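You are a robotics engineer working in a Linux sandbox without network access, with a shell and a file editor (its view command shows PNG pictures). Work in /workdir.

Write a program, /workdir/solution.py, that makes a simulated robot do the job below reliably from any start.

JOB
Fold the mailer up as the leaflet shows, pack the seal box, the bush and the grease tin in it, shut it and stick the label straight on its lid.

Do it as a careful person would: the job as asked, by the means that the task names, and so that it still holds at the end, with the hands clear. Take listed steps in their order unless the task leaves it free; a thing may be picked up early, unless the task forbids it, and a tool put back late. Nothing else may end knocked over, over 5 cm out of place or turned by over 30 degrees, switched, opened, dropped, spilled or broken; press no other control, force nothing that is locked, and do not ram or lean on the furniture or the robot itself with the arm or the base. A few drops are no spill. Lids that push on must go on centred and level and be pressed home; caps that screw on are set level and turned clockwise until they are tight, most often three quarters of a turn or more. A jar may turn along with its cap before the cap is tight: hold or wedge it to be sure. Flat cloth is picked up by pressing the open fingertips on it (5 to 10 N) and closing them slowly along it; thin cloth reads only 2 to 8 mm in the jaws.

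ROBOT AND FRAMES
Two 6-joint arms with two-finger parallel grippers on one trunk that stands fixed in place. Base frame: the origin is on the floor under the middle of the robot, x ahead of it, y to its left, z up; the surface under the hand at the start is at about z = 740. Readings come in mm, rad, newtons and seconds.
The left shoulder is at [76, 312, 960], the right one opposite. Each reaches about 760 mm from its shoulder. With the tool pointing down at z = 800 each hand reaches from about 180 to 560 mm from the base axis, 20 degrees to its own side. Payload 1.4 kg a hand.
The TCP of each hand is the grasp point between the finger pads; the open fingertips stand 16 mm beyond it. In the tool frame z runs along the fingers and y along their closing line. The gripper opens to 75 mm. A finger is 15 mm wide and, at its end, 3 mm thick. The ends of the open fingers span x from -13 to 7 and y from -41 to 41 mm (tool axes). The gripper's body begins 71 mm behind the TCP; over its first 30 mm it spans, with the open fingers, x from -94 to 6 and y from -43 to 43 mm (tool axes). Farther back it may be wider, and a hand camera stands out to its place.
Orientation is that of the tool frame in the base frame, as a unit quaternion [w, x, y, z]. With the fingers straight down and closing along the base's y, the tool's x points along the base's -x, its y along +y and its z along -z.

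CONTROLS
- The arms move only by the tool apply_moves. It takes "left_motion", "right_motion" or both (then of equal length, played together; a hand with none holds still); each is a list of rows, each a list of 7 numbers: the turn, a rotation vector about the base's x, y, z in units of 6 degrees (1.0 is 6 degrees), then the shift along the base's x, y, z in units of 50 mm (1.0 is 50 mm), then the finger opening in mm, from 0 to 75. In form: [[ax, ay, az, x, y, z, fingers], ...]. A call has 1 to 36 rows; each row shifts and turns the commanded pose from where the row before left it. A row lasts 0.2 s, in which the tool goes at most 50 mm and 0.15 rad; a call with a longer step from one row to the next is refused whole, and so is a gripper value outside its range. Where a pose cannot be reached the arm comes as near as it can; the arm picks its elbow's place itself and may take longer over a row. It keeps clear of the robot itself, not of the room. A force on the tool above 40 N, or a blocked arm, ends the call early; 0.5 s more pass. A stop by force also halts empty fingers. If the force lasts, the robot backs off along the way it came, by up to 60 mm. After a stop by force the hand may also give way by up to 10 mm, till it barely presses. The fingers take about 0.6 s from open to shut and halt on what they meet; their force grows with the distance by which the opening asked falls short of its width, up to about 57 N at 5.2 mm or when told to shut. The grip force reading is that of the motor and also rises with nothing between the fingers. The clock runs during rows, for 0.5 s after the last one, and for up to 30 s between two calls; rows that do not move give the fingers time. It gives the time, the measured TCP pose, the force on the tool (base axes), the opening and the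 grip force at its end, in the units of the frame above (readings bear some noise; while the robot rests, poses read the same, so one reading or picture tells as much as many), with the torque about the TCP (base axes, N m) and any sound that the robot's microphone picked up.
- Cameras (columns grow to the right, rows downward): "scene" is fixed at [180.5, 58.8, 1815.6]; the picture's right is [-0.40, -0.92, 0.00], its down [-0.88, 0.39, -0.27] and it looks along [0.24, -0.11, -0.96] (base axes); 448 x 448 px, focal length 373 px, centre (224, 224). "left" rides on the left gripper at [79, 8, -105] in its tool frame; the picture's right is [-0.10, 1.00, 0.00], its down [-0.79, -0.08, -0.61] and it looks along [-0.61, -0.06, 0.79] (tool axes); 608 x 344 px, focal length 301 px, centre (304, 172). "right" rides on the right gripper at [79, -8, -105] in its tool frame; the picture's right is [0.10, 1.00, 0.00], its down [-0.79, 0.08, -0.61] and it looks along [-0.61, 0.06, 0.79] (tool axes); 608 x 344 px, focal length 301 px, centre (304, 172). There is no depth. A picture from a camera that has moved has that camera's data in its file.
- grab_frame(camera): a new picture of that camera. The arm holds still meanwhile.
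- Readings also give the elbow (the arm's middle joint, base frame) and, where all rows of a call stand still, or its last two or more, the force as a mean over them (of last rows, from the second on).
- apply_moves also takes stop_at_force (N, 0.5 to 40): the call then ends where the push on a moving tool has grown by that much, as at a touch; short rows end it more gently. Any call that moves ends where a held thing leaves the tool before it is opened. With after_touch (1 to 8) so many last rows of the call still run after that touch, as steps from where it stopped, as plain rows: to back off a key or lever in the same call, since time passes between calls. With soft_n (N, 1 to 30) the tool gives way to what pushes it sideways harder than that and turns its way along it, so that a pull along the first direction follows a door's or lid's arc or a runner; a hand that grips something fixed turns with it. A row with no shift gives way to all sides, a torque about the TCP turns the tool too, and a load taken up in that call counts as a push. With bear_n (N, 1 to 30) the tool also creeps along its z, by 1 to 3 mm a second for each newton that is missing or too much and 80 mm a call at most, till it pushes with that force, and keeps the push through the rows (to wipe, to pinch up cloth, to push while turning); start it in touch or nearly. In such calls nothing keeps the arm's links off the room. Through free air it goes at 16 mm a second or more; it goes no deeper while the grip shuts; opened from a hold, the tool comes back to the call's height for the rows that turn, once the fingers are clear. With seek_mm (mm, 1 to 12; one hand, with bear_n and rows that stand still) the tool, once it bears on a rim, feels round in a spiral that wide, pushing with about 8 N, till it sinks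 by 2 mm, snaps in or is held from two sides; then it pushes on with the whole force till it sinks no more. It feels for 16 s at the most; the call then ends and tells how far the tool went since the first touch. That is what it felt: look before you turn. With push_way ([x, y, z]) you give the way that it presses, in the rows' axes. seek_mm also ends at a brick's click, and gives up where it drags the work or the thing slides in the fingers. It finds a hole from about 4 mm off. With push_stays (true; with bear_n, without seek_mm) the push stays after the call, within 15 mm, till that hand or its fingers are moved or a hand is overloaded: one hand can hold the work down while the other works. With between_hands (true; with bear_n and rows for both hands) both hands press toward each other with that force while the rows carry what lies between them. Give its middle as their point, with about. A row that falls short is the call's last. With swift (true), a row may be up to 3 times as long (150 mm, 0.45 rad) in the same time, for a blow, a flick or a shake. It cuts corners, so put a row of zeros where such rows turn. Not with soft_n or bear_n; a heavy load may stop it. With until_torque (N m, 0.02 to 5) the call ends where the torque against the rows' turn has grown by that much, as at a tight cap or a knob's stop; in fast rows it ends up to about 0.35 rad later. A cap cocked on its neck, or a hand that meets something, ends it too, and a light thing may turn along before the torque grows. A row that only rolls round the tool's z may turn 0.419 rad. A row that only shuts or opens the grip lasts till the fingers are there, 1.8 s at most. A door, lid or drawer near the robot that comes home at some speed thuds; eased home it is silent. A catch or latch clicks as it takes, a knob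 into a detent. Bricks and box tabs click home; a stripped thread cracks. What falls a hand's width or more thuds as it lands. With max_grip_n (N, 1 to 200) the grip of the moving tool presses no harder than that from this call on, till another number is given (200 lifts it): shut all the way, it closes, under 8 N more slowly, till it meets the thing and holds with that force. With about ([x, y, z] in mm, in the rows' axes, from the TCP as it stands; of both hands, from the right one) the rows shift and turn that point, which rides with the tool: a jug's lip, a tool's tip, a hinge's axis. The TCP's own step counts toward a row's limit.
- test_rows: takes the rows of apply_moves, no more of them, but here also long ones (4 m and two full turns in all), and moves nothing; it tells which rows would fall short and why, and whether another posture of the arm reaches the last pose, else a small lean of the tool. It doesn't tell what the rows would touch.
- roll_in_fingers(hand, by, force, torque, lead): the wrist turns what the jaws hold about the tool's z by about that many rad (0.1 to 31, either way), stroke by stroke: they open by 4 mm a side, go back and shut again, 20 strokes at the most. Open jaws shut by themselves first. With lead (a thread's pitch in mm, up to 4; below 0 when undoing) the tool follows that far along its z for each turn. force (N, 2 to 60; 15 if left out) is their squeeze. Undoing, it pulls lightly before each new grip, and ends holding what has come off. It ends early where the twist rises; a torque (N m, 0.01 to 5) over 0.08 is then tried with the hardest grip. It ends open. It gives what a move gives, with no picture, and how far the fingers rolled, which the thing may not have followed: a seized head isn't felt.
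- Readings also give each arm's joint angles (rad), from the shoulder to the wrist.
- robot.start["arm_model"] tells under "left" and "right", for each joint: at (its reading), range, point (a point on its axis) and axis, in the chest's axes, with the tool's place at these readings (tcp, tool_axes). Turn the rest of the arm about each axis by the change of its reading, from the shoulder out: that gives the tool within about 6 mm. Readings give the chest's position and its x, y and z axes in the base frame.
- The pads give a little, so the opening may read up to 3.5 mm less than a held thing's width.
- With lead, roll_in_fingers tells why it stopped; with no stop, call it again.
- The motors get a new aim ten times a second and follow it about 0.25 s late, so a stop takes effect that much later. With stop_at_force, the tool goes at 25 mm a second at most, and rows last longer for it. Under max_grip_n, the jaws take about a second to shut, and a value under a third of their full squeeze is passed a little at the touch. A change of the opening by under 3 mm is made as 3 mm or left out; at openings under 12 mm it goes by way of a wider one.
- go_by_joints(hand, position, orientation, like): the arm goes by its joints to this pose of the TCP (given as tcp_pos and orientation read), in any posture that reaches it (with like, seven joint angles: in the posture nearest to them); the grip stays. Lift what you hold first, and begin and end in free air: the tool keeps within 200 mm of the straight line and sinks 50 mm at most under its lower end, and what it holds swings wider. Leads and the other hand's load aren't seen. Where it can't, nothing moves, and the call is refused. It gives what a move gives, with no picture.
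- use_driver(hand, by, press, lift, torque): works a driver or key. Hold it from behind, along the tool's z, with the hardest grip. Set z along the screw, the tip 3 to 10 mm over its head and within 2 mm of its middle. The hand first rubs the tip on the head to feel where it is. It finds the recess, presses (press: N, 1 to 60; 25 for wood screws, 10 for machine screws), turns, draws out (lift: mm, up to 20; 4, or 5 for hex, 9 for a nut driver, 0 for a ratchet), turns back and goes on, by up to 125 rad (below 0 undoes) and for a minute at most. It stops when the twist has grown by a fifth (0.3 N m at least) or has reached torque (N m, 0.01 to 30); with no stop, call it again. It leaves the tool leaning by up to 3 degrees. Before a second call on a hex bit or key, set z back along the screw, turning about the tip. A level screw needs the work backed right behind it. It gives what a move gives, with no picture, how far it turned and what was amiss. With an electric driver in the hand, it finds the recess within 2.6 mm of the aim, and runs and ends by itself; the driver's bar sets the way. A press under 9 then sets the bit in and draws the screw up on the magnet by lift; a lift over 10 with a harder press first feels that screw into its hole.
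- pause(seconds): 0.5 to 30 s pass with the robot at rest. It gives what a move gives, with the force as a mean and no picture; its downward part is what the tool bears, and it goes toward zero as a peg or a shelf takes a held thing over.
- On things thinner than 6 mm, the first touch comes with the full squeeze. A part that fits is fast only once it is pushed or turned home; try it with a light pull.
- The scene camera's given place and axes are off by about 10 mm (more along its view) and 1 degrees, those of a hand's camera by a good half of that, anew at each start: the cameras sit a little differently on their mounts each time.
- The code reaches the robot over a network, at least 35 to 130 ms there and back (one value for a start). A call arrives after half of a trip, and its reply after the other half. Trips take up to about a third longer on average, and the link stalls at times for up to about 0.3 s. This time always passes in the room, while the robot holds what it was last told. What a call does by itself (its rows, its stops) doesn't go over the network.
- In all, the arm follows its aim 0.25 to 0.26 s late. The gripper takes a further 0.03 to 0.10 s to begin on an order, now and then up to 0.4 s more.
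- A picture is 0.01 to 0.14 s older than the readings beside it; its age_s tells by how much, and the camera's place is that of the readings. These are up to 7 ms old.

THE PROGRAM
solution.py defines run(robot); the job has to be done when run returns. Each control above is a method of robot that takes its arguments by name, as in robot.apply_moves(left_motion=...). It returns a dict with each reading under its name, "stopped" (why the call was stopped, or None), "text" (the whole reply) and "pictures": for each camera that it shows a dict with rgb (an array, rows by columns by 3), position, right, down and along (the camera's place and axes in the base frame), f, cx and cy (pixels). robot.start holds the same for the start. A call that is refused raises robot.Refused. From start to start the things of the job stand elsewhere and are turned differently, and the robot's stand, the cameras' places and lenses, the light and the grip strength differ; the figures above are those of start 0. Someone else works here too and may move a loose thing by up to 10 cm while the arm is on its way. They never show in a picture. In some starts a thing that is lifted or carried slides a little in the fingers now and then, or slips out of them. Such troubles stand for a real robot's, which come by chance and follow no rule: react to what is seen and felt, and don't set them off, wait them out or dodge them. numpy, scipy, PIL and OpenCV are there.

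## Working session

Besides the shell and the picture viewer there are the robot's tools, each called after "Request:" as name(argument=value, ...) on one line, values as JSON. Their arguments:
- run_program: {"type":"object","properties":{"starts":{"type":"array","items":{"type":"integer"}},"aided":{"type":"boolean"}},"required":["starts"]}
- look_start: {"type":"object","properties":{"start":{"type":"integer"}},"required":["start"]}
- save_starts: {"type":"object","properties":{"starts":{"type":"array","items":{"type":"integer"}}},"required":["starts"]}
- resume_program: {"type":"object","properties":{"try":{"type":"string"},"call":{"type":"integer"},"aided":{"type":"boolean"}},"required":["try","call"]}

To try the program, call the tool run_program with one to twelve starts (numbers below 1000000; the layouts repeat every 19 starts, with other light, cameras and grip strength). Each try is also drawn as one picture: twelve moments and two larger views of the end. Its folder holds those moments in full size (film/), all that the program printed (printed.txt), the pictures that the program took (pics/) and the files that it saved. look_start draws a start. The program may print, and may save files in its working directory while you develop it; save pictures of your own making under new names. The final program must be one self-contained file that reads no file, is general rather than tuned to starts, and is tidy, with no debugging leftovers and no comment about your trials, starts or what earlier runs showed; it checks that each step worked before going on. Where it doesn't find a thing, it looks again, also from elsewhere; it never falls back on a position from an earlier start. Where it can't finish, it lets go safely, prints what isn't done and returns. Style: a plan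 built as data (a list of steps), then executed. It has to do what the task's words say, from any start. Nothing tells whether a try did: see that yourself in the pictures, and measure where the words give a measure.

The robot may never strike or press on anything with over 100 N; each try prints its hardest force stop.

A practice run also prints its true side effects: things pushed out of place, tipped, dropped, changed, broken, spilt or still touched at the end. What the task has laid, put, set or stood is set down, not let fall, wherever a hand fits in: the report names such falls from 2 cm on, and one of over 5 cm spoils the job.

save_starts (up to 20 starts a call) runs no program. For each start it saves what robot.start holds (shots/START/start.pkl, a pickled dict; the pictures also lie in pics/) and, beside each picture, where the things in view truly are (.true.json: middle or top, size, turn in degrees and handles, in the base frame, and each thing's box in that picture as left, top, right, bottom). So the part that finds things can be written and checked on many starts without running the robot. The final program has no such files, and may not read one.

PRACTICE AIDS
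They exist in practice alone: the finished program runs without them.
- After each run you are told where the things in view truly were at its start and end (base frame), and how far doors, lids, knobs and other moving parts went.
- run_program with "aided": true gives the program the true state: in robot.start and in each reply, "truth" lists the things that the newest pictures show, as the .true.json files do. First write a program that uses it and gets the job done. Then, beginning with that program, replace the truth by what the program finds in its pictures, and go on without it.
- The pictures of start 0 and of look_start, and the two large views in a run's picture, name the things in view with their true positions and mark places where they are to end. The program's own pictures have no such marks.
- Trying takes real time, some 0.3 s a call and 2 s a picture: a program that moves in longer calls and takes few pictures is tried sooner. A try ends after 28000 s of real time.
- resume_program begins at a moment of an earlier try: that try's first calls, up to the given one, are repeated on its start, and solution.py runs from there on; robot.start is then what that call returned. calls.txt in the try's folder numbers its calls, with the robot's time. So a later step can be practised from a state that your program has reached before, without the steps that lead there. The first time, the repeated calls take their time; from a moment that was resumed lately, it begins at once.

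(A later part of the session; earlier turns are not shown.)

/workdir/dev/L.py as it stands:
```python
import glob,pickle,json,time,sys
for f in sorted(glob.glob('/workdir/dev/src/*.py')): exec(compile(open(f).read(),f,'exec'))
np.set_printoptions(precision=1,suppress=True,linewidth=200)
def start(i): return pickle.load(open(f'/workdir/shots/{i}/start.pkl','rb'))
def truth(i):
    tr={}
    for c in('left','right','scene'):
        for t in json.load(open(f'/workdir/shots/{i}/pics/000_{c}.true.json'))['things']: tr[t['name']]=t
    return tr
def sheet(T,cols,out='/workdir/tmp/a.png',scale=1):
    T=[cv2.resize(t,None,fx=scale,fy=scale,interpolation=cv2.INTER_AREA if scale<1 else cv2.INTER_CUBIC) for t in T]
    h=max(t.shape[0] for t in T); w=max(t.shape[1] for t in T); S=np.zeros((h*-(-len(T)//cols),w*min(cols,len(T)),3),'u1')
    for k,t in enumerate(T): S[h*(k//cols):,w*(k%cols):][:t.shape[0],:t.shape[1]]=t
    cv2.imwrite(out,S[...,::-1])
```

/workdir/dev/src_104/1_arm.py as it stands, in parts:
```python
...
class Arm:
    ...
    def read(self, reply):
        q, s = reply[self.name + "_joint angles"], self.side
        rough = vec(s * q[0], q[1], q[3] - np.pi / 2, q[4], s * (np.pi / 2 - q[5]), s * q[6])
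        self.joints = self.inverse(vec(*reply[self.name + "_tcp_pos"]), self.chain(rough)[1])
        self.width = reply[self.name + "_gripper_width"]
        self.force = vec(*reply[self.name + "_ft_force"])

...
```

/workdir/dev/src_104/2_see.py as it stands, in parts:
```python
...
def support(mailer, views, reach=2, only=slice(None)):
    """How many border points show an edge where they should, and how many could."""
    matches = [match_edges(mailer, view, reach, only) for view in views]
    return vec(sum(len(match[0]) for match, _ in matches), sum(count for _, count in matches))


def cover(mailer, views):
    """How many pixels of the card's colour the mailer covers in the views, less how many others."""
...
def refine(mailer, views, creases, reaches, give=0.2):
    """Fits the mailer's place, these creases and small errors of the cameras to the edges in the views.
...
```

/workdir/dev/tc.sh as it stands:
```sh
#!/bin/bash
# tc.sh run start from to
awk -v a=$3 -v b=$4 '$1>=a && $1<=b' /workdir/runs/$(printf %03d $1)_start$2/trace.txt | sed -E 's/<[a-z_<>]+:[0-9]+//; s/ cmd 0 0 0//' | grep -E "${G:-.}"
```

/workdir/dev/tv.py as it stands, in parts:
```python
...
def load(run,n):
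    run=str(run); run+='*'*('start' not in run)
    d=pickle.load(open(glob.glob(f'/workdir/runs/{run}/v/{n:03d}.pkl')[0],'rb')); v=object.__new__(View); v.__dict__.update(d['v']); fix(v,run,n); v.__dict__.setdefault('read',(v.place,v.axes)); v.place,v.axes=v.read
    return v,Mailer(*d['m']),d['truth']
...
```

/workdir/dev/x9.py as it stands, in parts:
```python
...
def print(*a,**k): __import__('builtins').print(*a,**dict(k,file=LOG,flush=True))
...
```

```bash
cd /workdir; sed -n '/^def sample/,$p' dev/src/2_see.py | sed -n '/^def outward/,$p'; grep -n "^def \|^class \|    def " dev/src/2_see.py
```

```text
3:def outward(project, points, tangents, normals):
10:def sample(image, pixels, order=1):
14:def find_edges(image, inside, pixels, normals, reach):
32:class View:
35:    def __init__(self, picture, place, axes, hands):
46:    def project(self, points, place=None, axes=None):
50:    def rays(self, pixels):
53:    def on_plane(self, pixels, height):
58:    def blueness(self):
66:    def votes(self):
77:def mailer_panels():
79:    def both(half):
82:    def flip(corners, u_sign, v_sign=1):
85:    def strip(u0, half0, u1, half1):
116:def blank_raster():
124:def blank_borders():
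145:def rolled_in(side):
151:class Mailer:
154:    def __init__(self, place, folds=None):
158:    def changed(self, shift=0, folds=()):
162:    def origin(self):
166:    def axes(self):
170:    def walled(self):
174:    def frames(self):
184:    def points(self, numbers, flat):
188:    def surface(self, spacing, without=()):
194:    def depth(self, eye, rays):
204:    def edges(self, view, only=slice(None)):
225:def match_edges(mailer, view, reach, only=slice(None)):
233:def support(mailer, views, reach=2, only=slice(None)):
239:def cover(mailer, views):
250:def search_place(mailer, views, span):
267:def refine(mailer, views, creases, reaches, give=0.2):
275:    def changed(x):
287:        def misfit(x):
300:def carried_by(*creases):
308:def surprise(mailer, guess):
313:def climb(guess, views, ranges):
315:    def merit(trial):
331:def likeness(mailer, guess, views, only=slice(None)):
335:def scan_crease(mailer, guess, views, crease, low, high):
342:def settle(guess, views, ranges):
361:def track(guesses, views, ranges):
368:def locate_camera(mailer, view):
377:        def misfit(x):
390:def locate_fingers(arm, views):
404:    def project(points, x):
```

```bash
cd /workdir; sed -n '225,366p' dev/src/2_see.py; cat dev/src/9_plan.py
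```

```text
def match_edges(mailer, view, reach, only=slice(None)):
    """Pairs the mailer's borders with edges in a view; also tells how many were looked for."""
    numbers, flat, pixels, across = mailer.edges(view, only)
    found, drop = find_edges(*view.blueness, pixels, across, reach)
    good = np.nan_to_num(drop) > 0.55
    return (numbers[good], flat[good], found[good], across[good]), int(np.isfinite(drop).sum())


def support(mailer, views, reach=2, only=slice(None)):
    """How many border points show an edge where they should, and how many could."""
    matches = [match_edges(mailer, view, reach, only) for view in views]
    return vec(sum(len(match[0]) for match, _ in matches), sum(count for _, count in matches))


def cover(mailer, views):
    """How many pixels of the card's colour the mailer covers in the views, less how many others."""
    outlines, total = [flat @ axes.T + shift for flat, axes, shift in zip(OUTLINES, *mailer.frames())], 0
    for view in views:
        mask = np.zeros(view.hidden.shape, np.uint8)
        for outline in outlines:
            cv2.fillPoly(mask, [(8 * view.project(outline)).astype(np.int32)], 1, shift=3)
        total += cv2.mean(view.votes, mask)[0] * cv2.countNonZero(mask)
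    return total


def search_place(mailer, views, span):
    """The place within `span` (x, y, turn) at which most of the mailer lies on the card's colour."""
    body = (mailer.surface(12) - mailer.origin) @ mailer.axes
    maps = [np.pad(np.minimum(view.votes, 2 * view.votes), 1) for view in views]
    place = mailer.place
    for scale in (1, 0.2):
        dx, dy, turns = (np.linspace(-s, s, n) * scale for s, n in zip(span, (21, 21, 13)))
        shifts, scores = block(dx + place[0], dy + place[1], (TABLE,)), 0
        points = np.array([body @ rz(place[2] + turn).T + shifts[:, None] for turn in turns], np.float32)
        for view, merit in zip(views, maps):
            spot = (view.project(points) + 1.5).clip(0, np.array(merit.shape[::-1]) - 1).astype(int)
            scores = scores + merit[spot[..., 1], spot[..., 0]].sum(-1)
        turn, shift = np.unravel_index(np.argmax(scores), scores.shape)
        place = vec(*shifts[shift, :2], place[2] + turns[turn])
    return Mailer(place, mailer.folds)


def refine(mailer, views, creases, reaches, give=0.2):
    """Fits the mailer's place, these creases and small errors of the cameras to the edges in the views.

    `give` is the weight, in px per mm, that keeps the place where it was. The views take their new poses.
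    """
    count = 3 + len(creases)
    weights = np.r_[np.full(3, give), np.full(len(creases), 0.3), np.tile((1, 1, 1, 4, 4, 4), len(views))]

    def changed(x):
        folds = ((name, mailer.folds[name] + d) for name, d in zip(creases, x[3:]))
        return mailer.changed(x[:3], folds), [(view.read[0] + d[:3], rotation(d[3:]) @ view.read[1])
                                              for view, d in zip(views, x[count:].reshape(-1, 6))]

    x = np.concatenate([np.zeros(count)] + [np.r_[view.place - view.read[0], turn_of(view.axes @ view.read[1].T)]
                                            for view in views])
    fitted = mailer
    for reach in reaches:
        matches = [match_edges(fitted, view, reach)[0] for view in views]
        scale = max(reach / 4, 0.8)

        def misfit(x):
            trial, poses = changed(x)
            gaps = np.concatenate([((view.project(trial.points(numbers, flat), *pose) - found) * across).sum(1)
                                   for view, pose, (numbers, flat, found, across) in zip(views, poses, matches)])
            return np.r_[np.sign(gaps) * np.sqrt(np.log1p((gaps / scale) ** 2)) * min(scale, 1), x * weights]

        x = least_squares(misfit, x, max_nfev=8).x
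        fitted, poses = changed(x)
        for view, pose in zip(views, poses):
            view.place, view.axes = pose
    return fitted


def carried_by(*creases):
    """The numbers of the panels that turn with these creases."""
    family = list(creases)
    for name, panel in PANELS.items():
        family += [name] * (panel.parent in family)
    return [list(PANELS).index(name) for name in family]


def surprise(mailer, guess):
    """What it counts against a mailer that its creases are not as guessed, in border points."""
    return 2 * sum(np.log1p(((angle - guess.folds[name]) / 6) ** 2) for name, angle in mailer.folds.items())


def climb(guess, views, ranges):
    """Shifts a guess and turns its creases, in ever smaller steps, for as long as it covers the card better."""
    def merit(trial):
        return cover(trial, views) / PIXELS_PER_POINT - surprise(trial, guess)

    best, mailer = merit(guess), guess
    for size, creases in ((16, ()), (8, ()), (4, ()), (4, ranges), (2, ranges), (1, ranges)):
        moves = [(sign * size * shift, (), 0) for shift in np.diag((1, 1, 0.4)) for sign in (1, -1)]
        moves += [(0, [name], 1.5 * sign * size) for name in creases for sign in (1, -1)]
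        before = None
        while best != before:
            before = best
            for shift, names, turn in moves:
                trial = mailer.changed(shift, {name: np.clip(mailer.folds[name] + turn, *ranges[name]) for name in names})
                best, mailer = max((best, mailer), (merit(trial), trial), key=lambda entry: entry[0])
    return mailer


def likeness(mailer, guess, views, only=slice(None)):
    return support(mailer, views, 2, only) @ (1, -0.65) + cover(mailer, views) / PIXELS_PER_POINT - surprise(mailer, guess)


def scan_crease(mailer, guess, views, crease, low, high):
    """Tries a crease over its range and keeps the angle that the views bear out best."""
    only = np.isin(BORDER_PANEL, carried_by(crease))
    trials = [mailer.changed(folds={crease: angle}) for angle in np.arange(low, high + 1, 2.0)]
    return max(trials, key=lambda trial: likeness(trial, guess, views, only))


def settle(guess, views, ranges):
    """Fits a guess at the mailer to the views. Returns its likeness, the mailer and the views with their new poses.

    The creases named in `ranges` may be anywhere within them, and other bent ones may have sprung back a little.
    """
    views, fast = [copy(view) for view in views], {name: a for side in guess.walled for name, a in rolled_in(side).items()}
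    fast.update({f"{name} lid wing": 90 for name in NAME.values() if guess.folds["lid"] > 72})
    bent = {name: (min(a, 0.75 * a) - 6, max(a, 0.75 * a) + 6) for name, a in guess.folds.items() if abs(a) > 3}
    ranges = {name: ranges.get(name) or bent[name] for name in PANELS
              if name in {**bent, **ranges} and name not in fast and not name.endswith("top")}
    guess = guess.changed(folds=fast)
    mailer = refine(climb(guess, views, ranges), views, list(ranges), (6, 3))
    for name, limits in ranges.items():
        mailer = scan_crease(mailer, guess, views, name, *limits)
    mailer = refine(mailer, views, list(ranges), (4, 3))
    mailer = mailer.changed(folds={name: np.clip(mailer.folds[name], *limits) for name, limits in ranges.items()})
    return likeness(mailer, guess, views), mailer, views


def track(guesses, views, ranges):
    """The mailer as the views show it, and the share of its edges that they bear out."""
    _, mailer, views = max((settle(guess, views, ranges) for guess in guesses), key=lambda entry: entry[0])
    found, sought = support(mailer, views)
    return mailer, found / max(sought, 100)



# ---------------------------------------------------------------- the plan

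# A step: its action with the arguments for each way to do it, the angles at which it usually leaves the creases
# that it turns, the test that it has worked, and what to rehearse for it where that is not the action itself.
Step = namedtuple("Step", "title action ways creases check sketch", defaults=(None,))
EITHER, MOST_TRIES = (RIGHT, LEFT), 6


def fold(title, least, creases, action, sides, *arguments):
    """A step that has worked if the first of its creases is seen at `least` degrees or more."""
    return Step(title, action, [(side, *arguments) for side in sides], creases,
                lambda cell: cell.mailer.folds[next(iter(creases))] >= least)


def ear_step(side, end):
    ear = f"{NAME[side]} {end} ear"
    return fold(f"fold the {ear} in", 78, {ear: 96, end + " wall": 66}, crease_ear, [side], end)


def wall_steps(side):
    outer, top, inner, wing = (f"{NAME[side]} {panel}" for panel in ("outer wall", "wall top", "inner wall", "lid wing"))
    return [fold(f"raise the {outer}", 35, {outer: 50, top: 8, inner: 1, wing: 0, "front wall": 72 if side == RIGHT else 88},
                 raise_side, [side]),
            Step(f"roll the {inner} in", roll_side, [(side,)], {**rolled_in(side), wing: 0, "front wall": 88, "back wall": 88},
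                 lambda cell: cell.clicked and side in cell.mailer.walled)]


PLAN = [
    fold("bend the back wall up", 6, {"back wall": 12, "right back ear": 2, "left back ear": 2},
         bend_up, EITHER, *BACK_EDGE, 35),
    fold("lift the back wall", 32, {"back wall": 40, "right lid wing": 5, "left lid wing": 5}, lift_back_wall, EITHER[::-1]),
    fold("crease the back wall", 55, {"back wall": 78}, crease_back_wall, EITHER[::-1]),
    fold("bend the front wall up", 6, {"front wall": 11}, bend_up, EITHER, *FRONT_EDGE, 26),
    fold("bend the front wall further", 14, {"front wall": 17}, bend_up, EITHER, *FRONT_EDGE, 26),
    fold("crease the front wall", 55, {"front wall": 78}, crease_front_wall, EITHER),
    *(ear_step(side, end) for side in EITHER for end in ("back", "front")),
    *wall_steps(RIGHT),
    *wall_steps(LEFT),
    *(Step(f"pack the {name}", pack, [(name,)], {}, partial(packed, name=name), put_in) for name in PARTS),
    *(fold(f"fold the {name} lid wing in", 80, {name + " lid wing": 90}, crease_wing, [side])
      for side, name in NAME.items()),
    fold("fold the tuck flap in", 60, {"tuck flap": 68, "lid": -14}, crease_tuck, EITHER),
    Step("shut the lid", shut_lid, [(RIGHT,), (LEFT,)], {"lid": 90, "tuck flap": 89}, lid_shut),
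    Step("stick the label on", stick_label, [()], {}, labelled, sketch_label),
]


def back_off(cell):
    """Puts back a part that is held, lets go of the card, and draws the hands clear."""
    if cell.held_part:
        side, name, grasp = cell.held_part
        cell.travel({side: raised(grasp._replace(grip=0), 40)})
        set_down(cell, side, grasp, 30)
        cell.parts[name] = vec(*grasp.tip[:2], np.degrees(np.arctan2(grasp.axes[1, 0], grasp.axes[0, 0])))
    for side, arm in cell.arms.items():
        loose = Way(*arm.pose(), 0 if cell.holds(side) else min(arm.width + 18, 75), pace=15)
        retreats = [loose._replace(tip=withdrawn(loose, back).tip + (ahead, 0, up))
                    for back, ahead, up in ((45, 0, 45), (20, 10, 70), (0, 30, 70), (0, 30, 30))]
        if loose.tip[2] < TABLE + 190:
            for ways in [loose] * 4, [max(retreats, key=lambda way: min(arm.room(way), 8))]:
                with suppress(Trouble):
                    cell.move({side: ways}, grip_force=None if cell.holds(side) else 200)


@contextmanager
def recovering(cell, title):
    """Reports trouble within, and backs off from it."""
    try:
        yield
    except Trouble as trouble:
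        print(f"{title}: {trouble}")
        back_off(cell)


def look_round(cell):
    """Calibrates the arms, finds the job's things and maps the table; from other poses again if that fails."""
    for variant in range(3):
        with recovering(cell, "look round"):
            views = calibrate(cell, variant)
            label, parts = spot_label(views), {name: spot_part(name, views) for name in PARTS}
            for name, place in ("label", label), *parts.items():
                if place is None:
                    raise Trouble(f"the {name} is not to be seen")
            loose = np.concatenate([cell.mailer.surface(10)[:, :2]] + [part_rim(*part) for part in parts.items()])
            cell.label, cell.parts, cell.table = label, parts, Table(views, loose, label)
            return
    raise Trouble("the things of the job have not all been found")


def attempt(cell, steps):
    """Does the first of these steps and tells whether it has worked. If not, the way and place are noted."""
    step, arguments = steps[0], steps[0].ways[0]
    with recovering(cell, step.title):
        arguments = make_room(cell, steps)
        step.action(cell, *arguments)
    place = cell.mailer.place
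    for _ in range(3):
        with recovering(cell, step.title):
            cell.look(step.creases)
            if step.check(cell):
                return True
            cell.failures.append((arguments, place))
            return False
    raise Trouble(f"it is not to be seen how the try to {step.title} went")


def carry_out(cell, plan, done):
    """Goes through the plan, adding to `done`. A step that fails is tried again, after those before it if need be."""
    failures = defaultdict(list)
    while len(done) < len(plan):
        step = plan[len(done)]
        cell.failures = failures[step.title]
        if step.creases and step.check(cell) or attempt(cell, plan[len(done):]):
            done.append(step)
        elif len(cell.failures) == MOST_TRIES:
            raise Trouble(f"{MOST_TRIES} tries to {step.title} have failed")
        elif done and set(list(done[-1].creases)[:1]) & set(step.creases) and not done[-1].check(cell):
            done.pop()


def run(robot):
    cell, done = Cell(robot), []
    try:
        look_round(cell)
        rehearse(cell, PLAN)
        carry_out(cell, PLAN, done)
    except Trouble as trouble:
        print(f"Stopped: {trouble}. Not done: {'; '.join(step.title for step in PLAN[len(done):])}.")
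        with suppress(Trouble):
            back_off(cell)
    with suppress(Trouble):
        cell.park(RIGHT, LEFT)
```

```bash
cd /workdir; cat > tmp/l2.py <<'E'
import sys,os; sys.argv=['x']
exec(open('/workdir/dev/tv.py').read())
import re as RE
ims=[]
for d in sorted(glob.glob('/workdir/runs/104_*'))+sorted(glob.glob('/workdir/runs/09[4-9]_*')):
    run=os.path.basename(d)
    if not os.path.exists(d+'/trace.txt'): continue
    ns=[int(l.split()[0]) for l in open(d+'/trace.txt') if 'lay_label:15' in l]
    if not ns: continue
    n=ns[0]-1
    try: v,m,T=load(run,n)
    except Exception as e: print(run,n,e); continue
    L=T.get('label')
    r=refine(m,[v],(),(24,12,6,3)); f,s=support(r,[v])
    lid=T.get('mailer lid')
    print(run,n,'moved',(r.place-m.place).round(1),'sup',f,s,round(f/s,2),'cover',round(cover(r,[v])),{k:L[k] for k in L if k in('centre','yaw','tilt','size')} if L else None,lid and lid['centre'])
print(L)
E
python3 tmp/l2.py
```

```text
104_start23 689 moved [ 2.6 -8.  -0.5] sup 74.0 197.0 0.38 cover 6994 {'centre': [463.0, 20.0, 840.0], 'size': [70.0, 90.0, 0.0], 'yaw': -81.0, 'tilt': 28} [447.0, 41.0, 798.0]
104_start28 706 moved [ 1.6 -6.6 -0.4] sup 105.0 189.0 0.56 cover 6431 {'centre': [448.0, -26.0, 845.0], 'size': [70.0, 90.0, 0.0], 'yaw': -82.0, 'tilt': 36} [433.0, -7.0, 798.0]
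104_start30 710 moved [-0.3  0.   2.8] sup 74.0 195.0 0.38 cover 4762 {'centre': [457.0, 2.0, 840.0], 'size': [70.0, 90.0, 0.0], 'yaw': -74.0, 'tilt': 36} [422.0, 52.0, 798.0]
104_start34 754 moved [  1.1 -10.   -0.7] sup 109.0 175.0 0.62 cover 1763 {'centre': [470.0, 61.0, 832.0], 'size': [70.0, 90.0, 0.0], 'yaw': -81.0, 'tilt': 23} [460.0, 75.0, 798.0]
104_start35 686 moved [ 1.3 -3.8 -1. ] sup 80.0 194.0 0.41 cover 642 {'centre': [448.0, -4.0, 835.0], 'size': [70.0, 90.0, 0.0], 'yaw': -75.0, 'tilt': 25} [444.0, 12.0, 798.0]
104_start36 839 moved [ 0.1  0.3 -0.7] sup 55.0 158.0 0.35 cover -3565 {'centre': [468.0, 77.0, 830.0], 'size': [70.0, 90.0, 0.0], 'yaw': -71.0, 'tilt': 22} [453.0, 81.0, 798.0]
104_start39 723 moved [-1.7 11.9 -0.4] sup 94.0 191.0 0.49 cover 10038 {'centre': [428.0, -67.0, 843.0], 'size': [70.0, 90.0, 0.0], 'yaw': -81.0, 'tilt': 36} [411.0, -44.0, 798.0]
104_start46 861 moved [15.1 -9.1  5.4] sup 161.0 226.0 0.71 cover 14430 {'centre': [434.0, 32.0, 852.0], 'size': [70.0, 90.0, 0.0], 'yaw': -83.0, 'tilt': 42} [434.0, 61.0, 799.0]
104_start48 684 moved [ 3.1 -9.2 -0.4] sup 66.0 182.0 0.36 cover 707 {'centre': [455.0, 41.0, 837.0], 'size': [70.0, 90.0, 0.0], 'yaw': -74.0, 'tilt': 24} [447.0, 53.0, 798.0]
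104_start51 931 moved [ 0.8 -6.7 -0.6] sup 105.0 185.0 0.57 cover 4750 {'centre': [426.0, -21.0, 829.0], 'size': [70.0, 90.0, 0.0], 'yaw': -104.0, 'tilt': 20} [430.0, 2.0, 798.0]
104_start52 713 moved [ 0.9 -4.3 -0.8] sup 89.0 190.0 0.47 cover 1320 {'centre': [462.0, 36.0, 836.0], 'size': [70.0, 90.0, 0.0], 'yaw': -74.0, 'tilt': 28} [456.0, 52.0, 798.0]
094_start20 760 moved [ 1.5 -1.9  0.5] sup 52.0 136.0 0.38 cover 3312 {'centre': [445.0, 9.0, 832.0], 'size': [70.0, 90.0, 0.0], 'yaw': -80.0, 'tilt': 22} [432.0, 31.0, 807.0]
094_start21 787 moved [  2.6 -10.   -0.4] sup 88.0 193.0 0.46 cover 6897 {'centre': [454.0, 47.0, 843.0], 'size': [70.0, 90.0, 0.0], 'yaw': -78.0, 'tilt': 30} [440.0, 64.0, 798.0]
094_start22 903 moved [ 3.  -7.7 -0.5] sup 109.0 193.0 0.56 cover 2841 {'centre': [469.0, 44.0, 839.0], 'size': [70.0, 90.0, 0.0], 'yaw': -78.0, 'tilt': 28} [459.0, 56.0, 798.0]
094_start24 787 moved [ 1.7 -3.5 -1.1] sup 73.0 183.0 0.4 cover 4626 {'centre': [471.0, -21.0, 837.0], 'size': [70.0, 90.0, 0.0], 'yaw': -79.0, 'tilt': 27} [457.0, -3.0, 798.0]
094_start25 918 moved [6.3 2.9 0.1] sup 40.0 186.0 0.22 cover -1057 {'centre': [477.0, 90.0, 836.0], 'size': [70.0, 90.0, 0.0], 'yaw': -72.0, 'tilt': 24} [462.0, 102.0, 798.0]
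094_start26 877 moved [ 2.6 -9.6 -0.7] sup 114.0 182.0 0.63 cover 4854 {'centre': [453.0, 101.0, 836.0], 'size': [70.0, 90.0, 0.0], 'yaw': -80.0, 'tilt': 24} [446.0, 119.0, 798.0]
094_start31 838 moved [ 1.3 -8.5 -0.8] sup 97.0 180.0 0.54 cover 4159 {'centre': [478.0, 21.0, 840.0], 'size': [70.0, 90.0, 0.0], 'yaw': -79.0, 'tilt': 31} [467.0, 40.0, 798.0]
{'name': 'label', 'centre': [478.0, 21.0, 840.0], 'size': [70.0, 90.0, 0.0], 'yaw': -79.0, 'tilt': 31, 'foot_top_z': [816.0, 864.0], 'n': 838}
```

```bash
cd /workdir; cat dev/src/4_fold.py
```

```text
# ---------------------------------------------------------------- moves on the card

def landing(way, height=45):
    """Waypoints that come down on `way` from above and then exert its force."""
    return [raised(way, height), raised(way, 10), raised(way, 0, 6), way._replace(pace=6)]


def hold(cell, side, u, v, head=0, lean=30, grip=60, force=15):
    """Holds the card down on the table with two fingertips."""
    point = (u, v, CARD + 7 * abs(sind(lean)))
    cell.move({side: landing(cell.side(side).way(point, attitude(head, lean), grip, force=-UP * force), 60)})


def let_go(cell, *sides, height=60):
    cell.move({side: [raised(cell.arms[side].goal, 0), raised(cell.arms[side].goal, height)] for side in sides})


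# Where an edge of the blank is pinched, the hand's heading there, and which finger is the outer one.
FRONT_EDGE, BACK_EDGE = ((50, -112.5), 3, 1), ((96, 110.3), -6, -1)


def bend_up(cell, side, edge, head, finger, tilt):
    """One finger pins the card behind a crease while the other, pressed on its edge, lifts that."""
    head += finger * (0, 3, -3)[len(cell.failures) % 3]
    arm, frame, axes = cell.arms[side], cell.side(side), attitude(head, 3, 2.5 * finger)
    out, pinch = axes[:, 1] * finger, abs(edge[1]) - 61
    middle = vec(*edge, 2.4) + out * (3.5 - 37.5)
    cell.move({side: [raised(frame.way(middle, axes, 75), 60), raised(frame.way(middle, axes, 75), 24, 20)]}, still=1)
    frame = cell.aim(side)
    press = frame.way(middle, axes, 75, force=-25 * UP)
    press = press._replace(load=np.r_[press.load[:3], np.cross(frame.turn @ -out * 0.018, press.load[:3])])
    cell.move({side: landing(press)[1:]}, still=1, grip_force=15)
    cell.move({side: [press._replace(grip=pinch)]})
    pin = middle + UP - out * 35
    ways = [frame.way(pin, attitude(head, 3, -angle * finger), arm.width, -finger, -25 * UP, 9 if angle else 0.8)
            for angle in np.linspace(0, tilt, 5)]
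    cell.move({side: [way._replace(grip=pinch) for way in ways]}, still=5)
    loose = ways[-1]._replace(grip=75, load=0.55 * ways[-1].load)
    clear = frame.way(pin + 14 * UP, attitude(head, 3, -0.8 * tilt * finger), 75, -finger, pace=15)
    cell.move({side: [loose] * 2 + [raised(loose, 0, 9), clear, raised(clear, 60)]}, grip_force=200)


def radial(angle):
    """The way out along the back wall at this angle, and the way in which it folds further."""
    return vec(0, cosd(angle), sind(angle)), vec(0, -sind(angle), cosd(angle))


def lift_back_wall(cell, side, peak=108):
    """Raises the back wall and lid by a finger's pad, slid under a wing like a spatula."""
    frame, start = cell.side(side), cell.mailer.folds["back wall"]

    def spatula(angle, depth=28, drop=0, push=0):
        axes = rx(np.interp(angle, (45, 108), (0, 45))) @ attitude(-90, 12, -58)
        out, on = radial(angle)
        point = vec(129, 54, 1.5) + 112 * out - drop * on + depth * axes[:, 2]
        return frame.way(point, axes, 75, -1, on * push, 12)

    hold(cell, -side, 64, -22, lean=35, grip=40, force=18)
    entry = spatula(start, -25, 12)
    cell.move({side: [raised(entry, 50), entry, spatula(start, 25, 8)]})
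    cell.move({side: [spatula(angle, min(56, 28 + 1.5 * (angle - start)), push=min(1.5, (angle - start) / 15))
                      for angle in np.linspace(start, peak, 12)]})
    cell.move({side: [spatula(angle, 56) for angle in np.linspace(peak, 45, 8)] + [spatula(45, -30, 12)]})
    cell.move({side: [frame.shifted(cell.arms[side].goal, 30, -60, 30)]})
    let_go(cell, -side)


def blend(angle, table):
    """The tool's attitude at this angle, from rows of angle, head, lean and tilt."""
    angles, *columns = zip(*table)
    return attitude(*(np.interp(angle, angles, column) for column in columns))


def behind(point, inward, axes, gap=0):
    """Where the shut fingers' end is when it stands `gap` off the card's outer face at `point`."""
    return point - inward * (gap + CARD / 2 + np.abs(inward @ axes[:, :2]) @ (7, 3))


def sweep(cell, side, pusher, start, end, push, most, step=14):
    """Pushes a flap round, raising or easing the push by what the soft arm is behind or ahead."""
    angle, last, stalls = start, start, 0
    while stalls < 3:
        goal = min(end, max(last, angle + step))
        cell.move({side: [pusher(a, push=push) for a in np.linspace(last, goal, 3)[1:]]})
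        way = pusher(goal, push=1)
        lag = (way.tip - cell.arms[side].pose()[0]) @ unit(way.load[:3]) + 0.4 * push
        angle = goal - lag / ((way.tip - pusher(goal - 1).tip) @ unit(way.load[:3]))
        if goal == end and lag < 2:
            break
        stalls += (goal < last + 2) * (1.5 if push == most else 0.5)
        last, push = goal, np.clip(push + 0.17 * lag, 0.3, most)
    return angle


def dwell(cell, side, seconds):
    cell.move({side: [cell.arms[side].goal]}, still=int(5 * seconds))


def ease_back(pusher, reached, rest, gap):
    """Waypoints that follow a flap back to where it rests, and leave it."""
    return [pusher(angle) for angle in np.linspace(reached - 6, min(rest, reached - 6), 6)] + [pusher(min(rest, reached - 6), gap)]


def crease_back_wall(cell, side, peak=142):
    """Pushes the leaning back wall and lid over forward, so that they stand upright when let go."""
    frame, start = cell.side(side), cell.mailer.folds["back wall"]

    def pusher(angle, gap=0, push=0):
        axes = attitude(-90, np.interp(angle, (45, 85), (14, 0)), -50)
        out, on = radial(angle)
        if angle < 90:
            point = vec(129, 61 + 17 * cosd(angle), 1.5) + 135 * out + 84 * axes[:, 2]
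        else:
            point = vec(65, 61, 1.5) + 81 * out - 2 * on
        return frame.way(point - gap * on, axes, 0, force=on * push, pace=14)

    hold(cell, -side, 178, 0, grip=75)
    entry = pusher(start, 14)
    outside = frame.shifted(entry, 95, -10, 10)
    cell.move({side: [frame.shifted(outside, 25, -110, 80), raised(outside, 20), outside, entry]})
    cell.move({side: [pusher(angle, push=(angle - 40) / 40) for angle in np.linspace(start, 110, 9)]})
    reached = sweep(cell, side, pusher, 110, peak, 2.5, 5)
    dwell(cell, side, 14)
    ways = ease_back(pusher, reached, 70, 14)
    cell.move({side: ways + [frame.shifted(ways[-1], 110, 0, 30)]})
    let_go(cell, -side)


def crease_front_wall(cell, side, peak=128, tilt=27):
    """Scoops up the front wall's raised edge with a pad and pushes the wall over, so that it stands when let go."""
    frame, start = cell.side(side), cell.mailer.folds["front wall"]
    bite = np.clip((58.5 * sind(start) - 4) / cosd(tilt), 3, 12)

    def pusher(angle, gap=0, push=0):
        axes = attitude(0, np.interp(angle, (40, 110), (26, 40)), tilt)
        edge, inward = frame.spot("front wall", 40, -112.5, {"front wall": angle})
        edge, out = edge - inward * CARD / 2, vec(0, -cosd(angle), sind(angle))
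        slant, depth = max(0, 90 - tilt - angle), np.interp(angle, (15, 35, 63, 100), (bite, bite - 2, bite + 2, 14))
        point = edge + depth * rx(tilt) @ -UP + gap * axes[:, 1] if slant else edge - depth * out - gap * inward
        return frame.way(point * (1, 1, 0) + UP * max(point[2], 4), axes, 30, 1,
                         push * (inward - out * 0.6 * np.tan(np.radians(slant))), 12)

    hold(cell, -side, 28, 25, -8, 40, 36, 19)
    cell.move({side: [raised(pusher(start, 12), 70), raised(pusher(start, 12), 18, 20)]}, still=1)
    frame = cell.aim(side)
    cell.move({side: [pusher(start, 12)._replace(pace=6), pusher(start)._replace(pace=6), pusher(start, push=3.5)]})
    reached = sweep(cell, side, pusher, start, peak, 3.5, 7)
    dwell(cell, side, 14)
    ways = ease_back(pusher, reached, 72, 10)
    cell.move({side: ways + [raised(ways[-1], 60)]})
    let_go(cell, -side)


EAR_SWEEPS = {"back": (1, [(0, -78, 5, -50), (50, -105, 12, -50), (100, -118, 28, -50), (125, -120, 30, -40), (170, -108, 30, -22)]),
              "front": (-1, [(50, 30, 40, 30), (85, 15, 46, 8), (170, 15, 46, 0)])}


def crease_ear(cell, side, end, peak=170):
    """Pushes an ear round until it nearly lies against its wall, so that it stays square when let go."""
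    frame, (sign, attitudes) = cell.side(side), EAR_SWEEPS[end]
    ear, wall = end + " ear", end + " wall"
    start = frame.folds[ear]

    def pusher(angle, gap=0, push=0):
        axes = blend(angle, attitudes)
        standing = np.interp(angle, (start, start + 25, 100, 170), (frame.folds[wall], 83, 83, 62))
        point, inward = frame.spot(ear, 123, 77 * sign, {ear: angle, wall: standing})
        return frame.way(behind(point, inward, axes, gap), axes, 0, force=inward * push, pace=14)

    hold(cell, -side, 30, 0, 0, 38, 44, 20)
    entry = pusher(start, 12)
    outside = frame.shifted(entry, 32, 0, 5)
    cell.move({side: [frame.shifted(outside, 25, -15 - 15 * sign, 70), outside, entry]})
    reached = sweep(cell, side, pusher, start, peak, 1.2, 4, 22)
    dwell(cell, side, 3)
    ways = ease_back(pusher, reached, 90, 10)
    cell.move({side: ways + [frame.shifted(ways[-1], 25, -10 - 10 * sign, 60)]})
    let_go(cell, -side)


def wall_grasp(frame, wall, grip=0, tilt=0, back=0, push=0):
    """The pose that holds the front wall at this angle, with the mailer tipped back by `tilt`."""
    hinge, axes = vec(0, 54, 0), rx(90 - wall - tilt) @ attitude(0, 33)
    point = hinge + rx(-tilt) @ (frame.spot("front wall", 40, -88, {"front wall": wall})[0] - hinge)
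    return frame.way(point - back * axes[:, 2], axes, grip, force=-UP * push, pace=40 if back else 12)


def take_front_wall(cell, side):
    frame = cell.side(side)
    wall = frame.folds["front wall"]
    cell.move({side: [wall_grasp(frame, wall, 46, back=60), wall_grasp(frame, wall, 46)]})
    cell.move({side: [wall_grasp(frame, wall)]}, still=5, grip_force=15)


def hold_front_wall(cell, side):
    take_front_wall(cell, side)
    cell.move({side: [wall_grasp(cell.side(side), 87, push=14)]})


def free_front_wall(cell, side):
    frame = cell.side(side)
    cell.move({side: [wall_grasp(frame, 87, 46)] * 4 + [wall_grasp(frame, 87, 46, back=70)]}, grip_force=200)


def press_ears(cell, side, force=18):
    """Stands the front and back walls upright: the fingers' sloping edges press on two ears and draw them in.

    Both cameras then watch the walls while the hand rolls toward the one that lags. They must stay a little
    short of square, or the side wall's top comes to rest on them.
    """
    arm, frame, walls = cell.arms[side], cell.side(side), ["front wall", "back wall"]

    def presser(angles, push=0):
        starts = [frame.folds[wall] for wall in walls]
        first, now = (np.array([frame.spot(wall.replace("wall", "ear"), 126, 100.8 * sign, {wall: angle})[0]
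                                for wall, sign, angle in zip(walls, (-1, 1), pair)]) for pair in (starts, angles))
        grip = now[1, 1] - now[0, 1] - max(4, first[1, 1] - first[0, 1] - 75)
        roll = np.degrees(np.arctan2(now[1, 2] - now[0, 2], now[1, 1] - now[0, 1] + 6))
        return frame.way(now.mean(0) + (-13, 0, 5), rx(roll) @ attitude(180, -46), max(grip, 13), force=-UP * push, pace=6)

    above = presser([frame.folds[wall] for wall in walls])
    cell.travel({side: raised(above, 70)})
    cell.move({side: [raised(above, 25, 20)]}, free=True, still=1)
    frame = cell.aim(side, walls)
    start, told = vec(*(frame.folds[wall] for wall in walls)), vec(84.5, 84.5)
    cell.move({side: [raised(presser(start), 8, 6)]}, free=True)
    cell.move({side: [presser(start)] + [presser(angles, force) for angles in np.linspace(start, told, 8)]})
    if arm.shortfall()[2] > 18:
        raise Trouble("the fingers have missed the ears")
    folds = {name: angle for name, angle in cell.mailer.folds.items() if name.endswith(("ear", "lid"))} | dict(zip(walls, told))
    for _ in range(5):
        folds = {name: angle for name, angle in cell.watch(folds).folds.items() if name in folds}
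        seen = vec(*(folds[wall] for wall in walls))
        if 85 < seen.min() and seen.max() < 88.5:
            break
        told += np.clip(87 - seen, -5, 6)
        cell.move({side: [presser(told, force)]}, still=1)


ROLL_ATTITUDES = [(20, -90, 10, -55), (90, -90, 20, -42), (135, -90, 28, -25), (180, -90, 28, -8), (240, -90, 28, 0)]
UNLATCHED = {"outer wall": 52, "wall top": 42, "inner wall": 62}


def side_pusher(frame):
    """The angle of a side wall's far end, and the poses in which a finger leads it up and over the ears."""
    outer = frame.folds["outer wall"]
    start = outer + frame.folds["wall top"] + frame.folds["inner wall"]

    def pusher(angle, gap=0, push=0):
        axes = blend(angle, ROLL_ATTITUDES)
        up = np.interp(angle, (start, max(start + 93 - outer, 125)), (outer, 92))
        folds = {"outer wall": up, "wall top": (angle - up) / 2, "inner wall": (angle - up) / 2}
        point, inward = frame.spot("inner wall", np.interp(angle, (50, 100), (212.4, 195)), -6, folds)
        point = (point - inward * (CARD / 2 + gap) + axes[:, 2] * np.interp(angle, (45, 100), (14, 0))
                 - axes[:, 1] * np.interp(angle, (45, 135, 200), (5, 3, 0)))
        point[2] = max(point[2] + np.interp(angle, (135, 180), (0, 3)), 3)
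        return frame.way(point, axes, np.interp(angle, (110, 175, 200, 235, 270), (0, 70, 70, 33, 10)), 1, inward * push, 14)

    return max(start, 8), pusher


def clear_wing(cell, side):
    """Pushes a lid wing back, out of the way of the side wall."""
    frame = cell.side(side)
    edge = frame.spot("lid wing", 129, 178, {"back wall": 90})[0]
    near, far = (frame.way((118, v, 116), attitude(-90, 25, -50), 0, pace=15) for v in (edge[1] - 32, 72))
    cell.move({side: [frame.shifted(near, 30, -10, 25, pace=40), near, far, far, frame.shifted(near, 60, 0, 15)]})


def raise_side(cell, side, peak=125):
    """Half raises a side wall: one hand tips the mailer back so that a finger of the other gets under it."""
    frame, holder = cell.side(side), cell.side(-side)
    start, pusher = side_pusher(frame)
    entry, wall = pusher(start), frame.folds["front wall"]
    outside = frame.shifted(entry, 32, 0, 0)
    cell.clicked = False
    take_front_wall(cell, -side)
    if cell.mailer.walled:
        cell.move({-side: [wall_grasp(holder, wall, push=8)]})
        clear_wing(cell, side)
    cell.move({side: [raised(outside, 70), raised(outside, 15)]})
    cell.move({-side: [wall_grasp(holder, wall, tilt=tilt) for tilt in (8, 16)]})
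    cell.move({side: [frame.pushing(way, 0, 0, -1.5) for way in (outside, entry)]})
    cell.move({-side: [wall_grasp(holder, wall, tilt=8), raised(wall_grasp(holder, wall), -5, 8), wall_grasp(holder, 87, push=14)]})
    reached = sweep(cell, side, pusher, start, peak, 1, 4, 20)
    dwell(cell, side, 3)
    ways = ease_back(pusher, reached, 55, 15)
    cell.move({side: ways + [raised(ways[-1], 50)]})
    free_front_wall(cell, -side)


def astride(frame, height, grip, push=0, pace=8):
    return frame.way((87 - max(0, grip / 2 - 5), -6, height), attitude(-90, 28), grip, force=-UP * push, pace=pace)


def roll_side(cell, side):
    """Rolls a side wall, half raised or sprung back from an earlier try, over the ears, and latches it."""
    frame, first = cell.side(side), -side not in cell.mailer.walled
    start, pusher = side_pusher(frame)
    (press_ears if first else hold_front_wall)(cell, -side)
    if first and side not in cell.mailer.walled:
        clear_wing(cell, side)
    if side in cell.mailer.walled:
        over = frame.shifted(astride(frame, 40, 44), 12, 0, 0, pace=12)
        cell.move({side: [raised(over, 60), over]})
    elif frame.folds["wall top"] + frame.folds["inner wall"] > 85:
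        ways = [frame.way((91, -6, height), attitude(-90, 28, tilt), grip, -1, (-2.5, 0, -push), 9)
                for height, tilt, grip, push in ((44, -32, 66, 0), (38, 0, 45, 2), (27, 0, 30, 2))]
        cell.move({side: [frame.shifted(ways[0], 48, 0, 50), frame.shifted(ways[0], 48, 0, 0), *ways]})
    else:
        cell.move({side: [raised(pusher(start, 14), 40), pusher(start, 14)]})
        sweep(cell, side, pusher, start, 215, 1, 4, 20)
        cell.move({side: [pusher(225, push=2), pusher(238, push=1.5)]})
    cell.mailer = cell.mailer.changed(folds={f"{NAME[side]} {name}": angle for name, angle in UNLATCHED.items()})
    latch_side(cell, side, frame)
    (let_go if first else free_front_wall)(cell, -side)
    let_go(cell, side, height=75)


def latch_side(cell, side, frame):
    """Squeezes the inner wall's tabs across the floor, then strokes them down into their slots till they click.

    The strokes leave the wall some play, for a firm grip sets the tabs on the slots' far rims.
    """
    arm, way, grip = cell.arms[side], partial(astride, frame), 9.3
    cell.move({side: [way(14, 28, 5), way(14, 28)]})
    cell.move({side: [way(14, 0)]}, still=5, grip_force=45)
    if 32 < arm.width < 64:
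        raise Trouble("the inner wall has not gone over the ears")
    for _ in range(8):
        if cell.clicked:
            break
        cell.move({side: [way(14, 18)] * 3 + [way(34, 18)]}, grip_force=200)
        cell.move({side: [way(34, grip)] * 5 + [way(16, grip, 8, 4)] * 2 + [way(14, grip)]})
        grip += np.clip(9.45 - arm.width, -0.4, 0.4)
    if cell.clicked:
        cell.mailer = cell.mailer.changed(folds=rolled_in(side))
    wide = frame.way((98, -6, 30), attitude(-90, 28), 75, pace=5)
    cell.move({side: [way(14, 22) if cell.clicked else wide]}, still=2, grip_force=200)
```

```bash
cd /workdir; dev/lg.py 104 51:520:610 | cut -c1-250; dev/tc.sh 104 51 548 560 | cut -c1-200;  dev/tc.sh 104 51 584 598 | cut -c1-200
```

```text
#### 51 
!! 521 [heard: click, click, stopped in row 13 (right hand): held thing left tool
534 at [460 83 -90] err [0 -1 0] sh 0.9 fw=/87 bw=/89 rfe=90/90 rbe=90/90 rlw=-1/0 row=90/90 rwt=81/82 riw=98/98
=534 t=916 roll right inner wall in ok
535 go (-1,) [31]
!! 556 [stopped in row 2 (right hand): force on tool passed its limit at 56 N
raised in [press_anew:1031, play:1018, move:994, free_front_wall:1469]
raise left outer wall: stopped in row 2 (right hand): force on tool passed its limit at 56 N
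568 at [446 62 -89] err [0 0 0] sh 0.89 fw=/89 llw=-2/-1 low=49/48 lwt=5/8 liw=1/2
=568 t=976 raise left outer wall ok
569 go (-1,) [64]
!! 588 [heard: click, click, stopped in row 14 (left hand): held thing left tool
!! 592 [stopped in row 2 (right hand): force on tool passed its limit at 81 N
raised in [press_anew:1031, play:1018, move:994, free_front_wall:1469]
roll left inner wall in: stopped in row 2 (right hand): force on tool passed its limit at 81 N
604 at [435 51 -89] err [1 0 -1] sh 0.87 fw=/89 bw=/89 lfe=/90 lbe=90/90 llw=-2/-1 low=90/90 lwt=82/82 liw=97/98
=604 t=1033 roll left inner wall in ok
605 go (seal box,) [84]
548 sweep:5 r at 45 -56 32 err 5 0 -3 cmd 0 0 -14 F -1 1 -20 w 3 g 16
548 sweep:5 L at -94 -5 100 err 0 0 -2 cmd 1 0 0 F 1 0 1 w 0 g 40
549 sweep:5 r at 45 -56 32 err 5 0 -3 cmd 0 0 -14 F -1 0 -18 w 3 g 17
549 sweep:5 L at -81 -3 92 err -5 0 -2 cmd 1 0 -1 F 1 -1 -1 w 16 g 0
550 sweep:5 r at 45 -56 32 err 5 0 -3 cmd 0 0 -14 F -2 1 -19 w 3 g 17
550 sweep:5 L at -80 -3 92 err -4 0 -2 cmd 2 0 -1 F 3 -1 -1 w 16 g 0
551 sweep:5 r at 45 -56 32 err 5 0 -3 cmd 0 0 -14 F -2 1 -18 w 3 g 16
551 sweep:5 L at -79 -3 91 err -4 0 -3 cmd 2 0 -1 F 3 0 -2 w 16 g 0
552 sweep:5 r at 45 -56 32 err 5 0 -3 cmd 0 0 -14 F -2 0 -18 w 3 g 16
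552 sweep:5 L at -79 -3 91 err -3 0 -3 cmd 2 0 -2 F 3 -2 -2 w 16 g 0
553 sweep:5 r at 45 -56 32 err 5 0 -3 cmd 0 0 -14 F -1 1 -19 w 3 g 17
553 sweep:5 L at -78 -4 91 err -3 0 -3 cmd 3 0 -2 F 3 -2 -1 w 16 g 0
554 dwell:1 r at 45 -56 32 err 5 0 -3 cmd 0 0 -14 F -2 0 -18 w 3 g 17
554 dwell:1 L at -78 -4 91 err -3 0 -3 cmd 3 0 -2 F 3 -2 -1 w 16 g 0
555 raise_side:18 r at 45 -56 32 err 5 0 -3 cmd 0 0 -14 F -2 1 -19 w 3 g 17
555 raise_side:18 L at -179 -4 118 err 0 -1 -1 F -1 1 1 w 0 g 44
556 free_front_wall:2 R at 50 -65 11 err -28 -6 -83 F 1 -3 1 w 19 g 0
558 back_off:14 R at 52 -67 9 err 2 -1 -1 F 1 0 -1 w 30 g 0
559 back_off:14 R at 77 -67 92 err 3 0 -1 F 1 -2 1 w 30 g 0
560 back_off:14 L at -179 -3 117 err 0 0 0 F 0 0 -1 w 18 g 0
584 roll_side:17 r at 43 -55 32 err 3 0 -3 cmd 0 0 -14 F -2 1 -18 w 3 g 19
584 roll_side:17 L at -78 -5 36 err -1 1 3 cmd -1 0 -1 F 0 0 -2 w 31 g 1
585 latch_side:6 r at 43 -56 32 err 3 0 -3 cmd 0 0 -14 F -2 1 -20 w 3 g 19
585 latch_side:6 L at -80 -8 13 err -2 -2 -1 F 1 3 -1 w 28 g 2
586 latch_side:7 r at 43 -56 32 err 3 0 -3 cmd 0 0 -14 F -1 0 -18 w 3 g 18
586 latch_side:7 L at -88 -7 14 err -1 -1 0 F 0 -1 0 w 8 g 41
587 latch_side:13 r at 43 -56 32 err 3 0 -3 cmd 0 0 -14 F -1 1 -17 w 3 g 19
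587 latch_side:13 L at -84 -8 34 err -1 -2 0 F -1 -1 1 w 17 g 0
588 latch_side:14 r at 40 -54 35 err 0 2 0 cmd 0 0 -14 F 0 0 -1 w 3 g 19
588 latch_side:14 L at -87 -11 7 err 0 -5 -7 F 0 1 0 w 9 g 2
590 press_anew:11 R at 42 -55 32 err 2 1 -4 cmd 0 0 -14 F -3 0 -22 w 3 g 19
590 press_anew:11 L at -89 -12 9 err -2 -6 -5 F -1 0 0 w 9 g 3
591 latch_side:19 r at 42 -55 32 err 2 0 -4 cmd 0 0 -14 F -1 2 -18 w 3 g 18
591 latch_side:19 L at -83 -9 12 err -2 -3 -2 F 0 1 0 w 21 g 0
592 free_front_wall:2 R at 52 -67 9 err -26 -8 -84 F -1 0 -1 w 18 g 0
594 back_off:14 R at 55 -69 7 err 2 -1 -1 F 0 1 0 w 28 g 0
595 back_off:14 R at 79 -71 90 err 3 -2 -2 F 0 0 0 w 28 g 0
596 back_off:14 L at -82 -10 12 err 0 0 0 F -1 0 0 w 40 g 0
597 back_off:14 L at -83 -31 95 err 0 0 -1 F 0 0 1 w 40 g 0
598 travel:2 R at 156 -87 213 err 6 -3 -2 F 0 0 0 w 75 g 0
598 travel:2 L at -151 -85 214 err -1 0 -1 F 0 0 0 w 75 g 0
```

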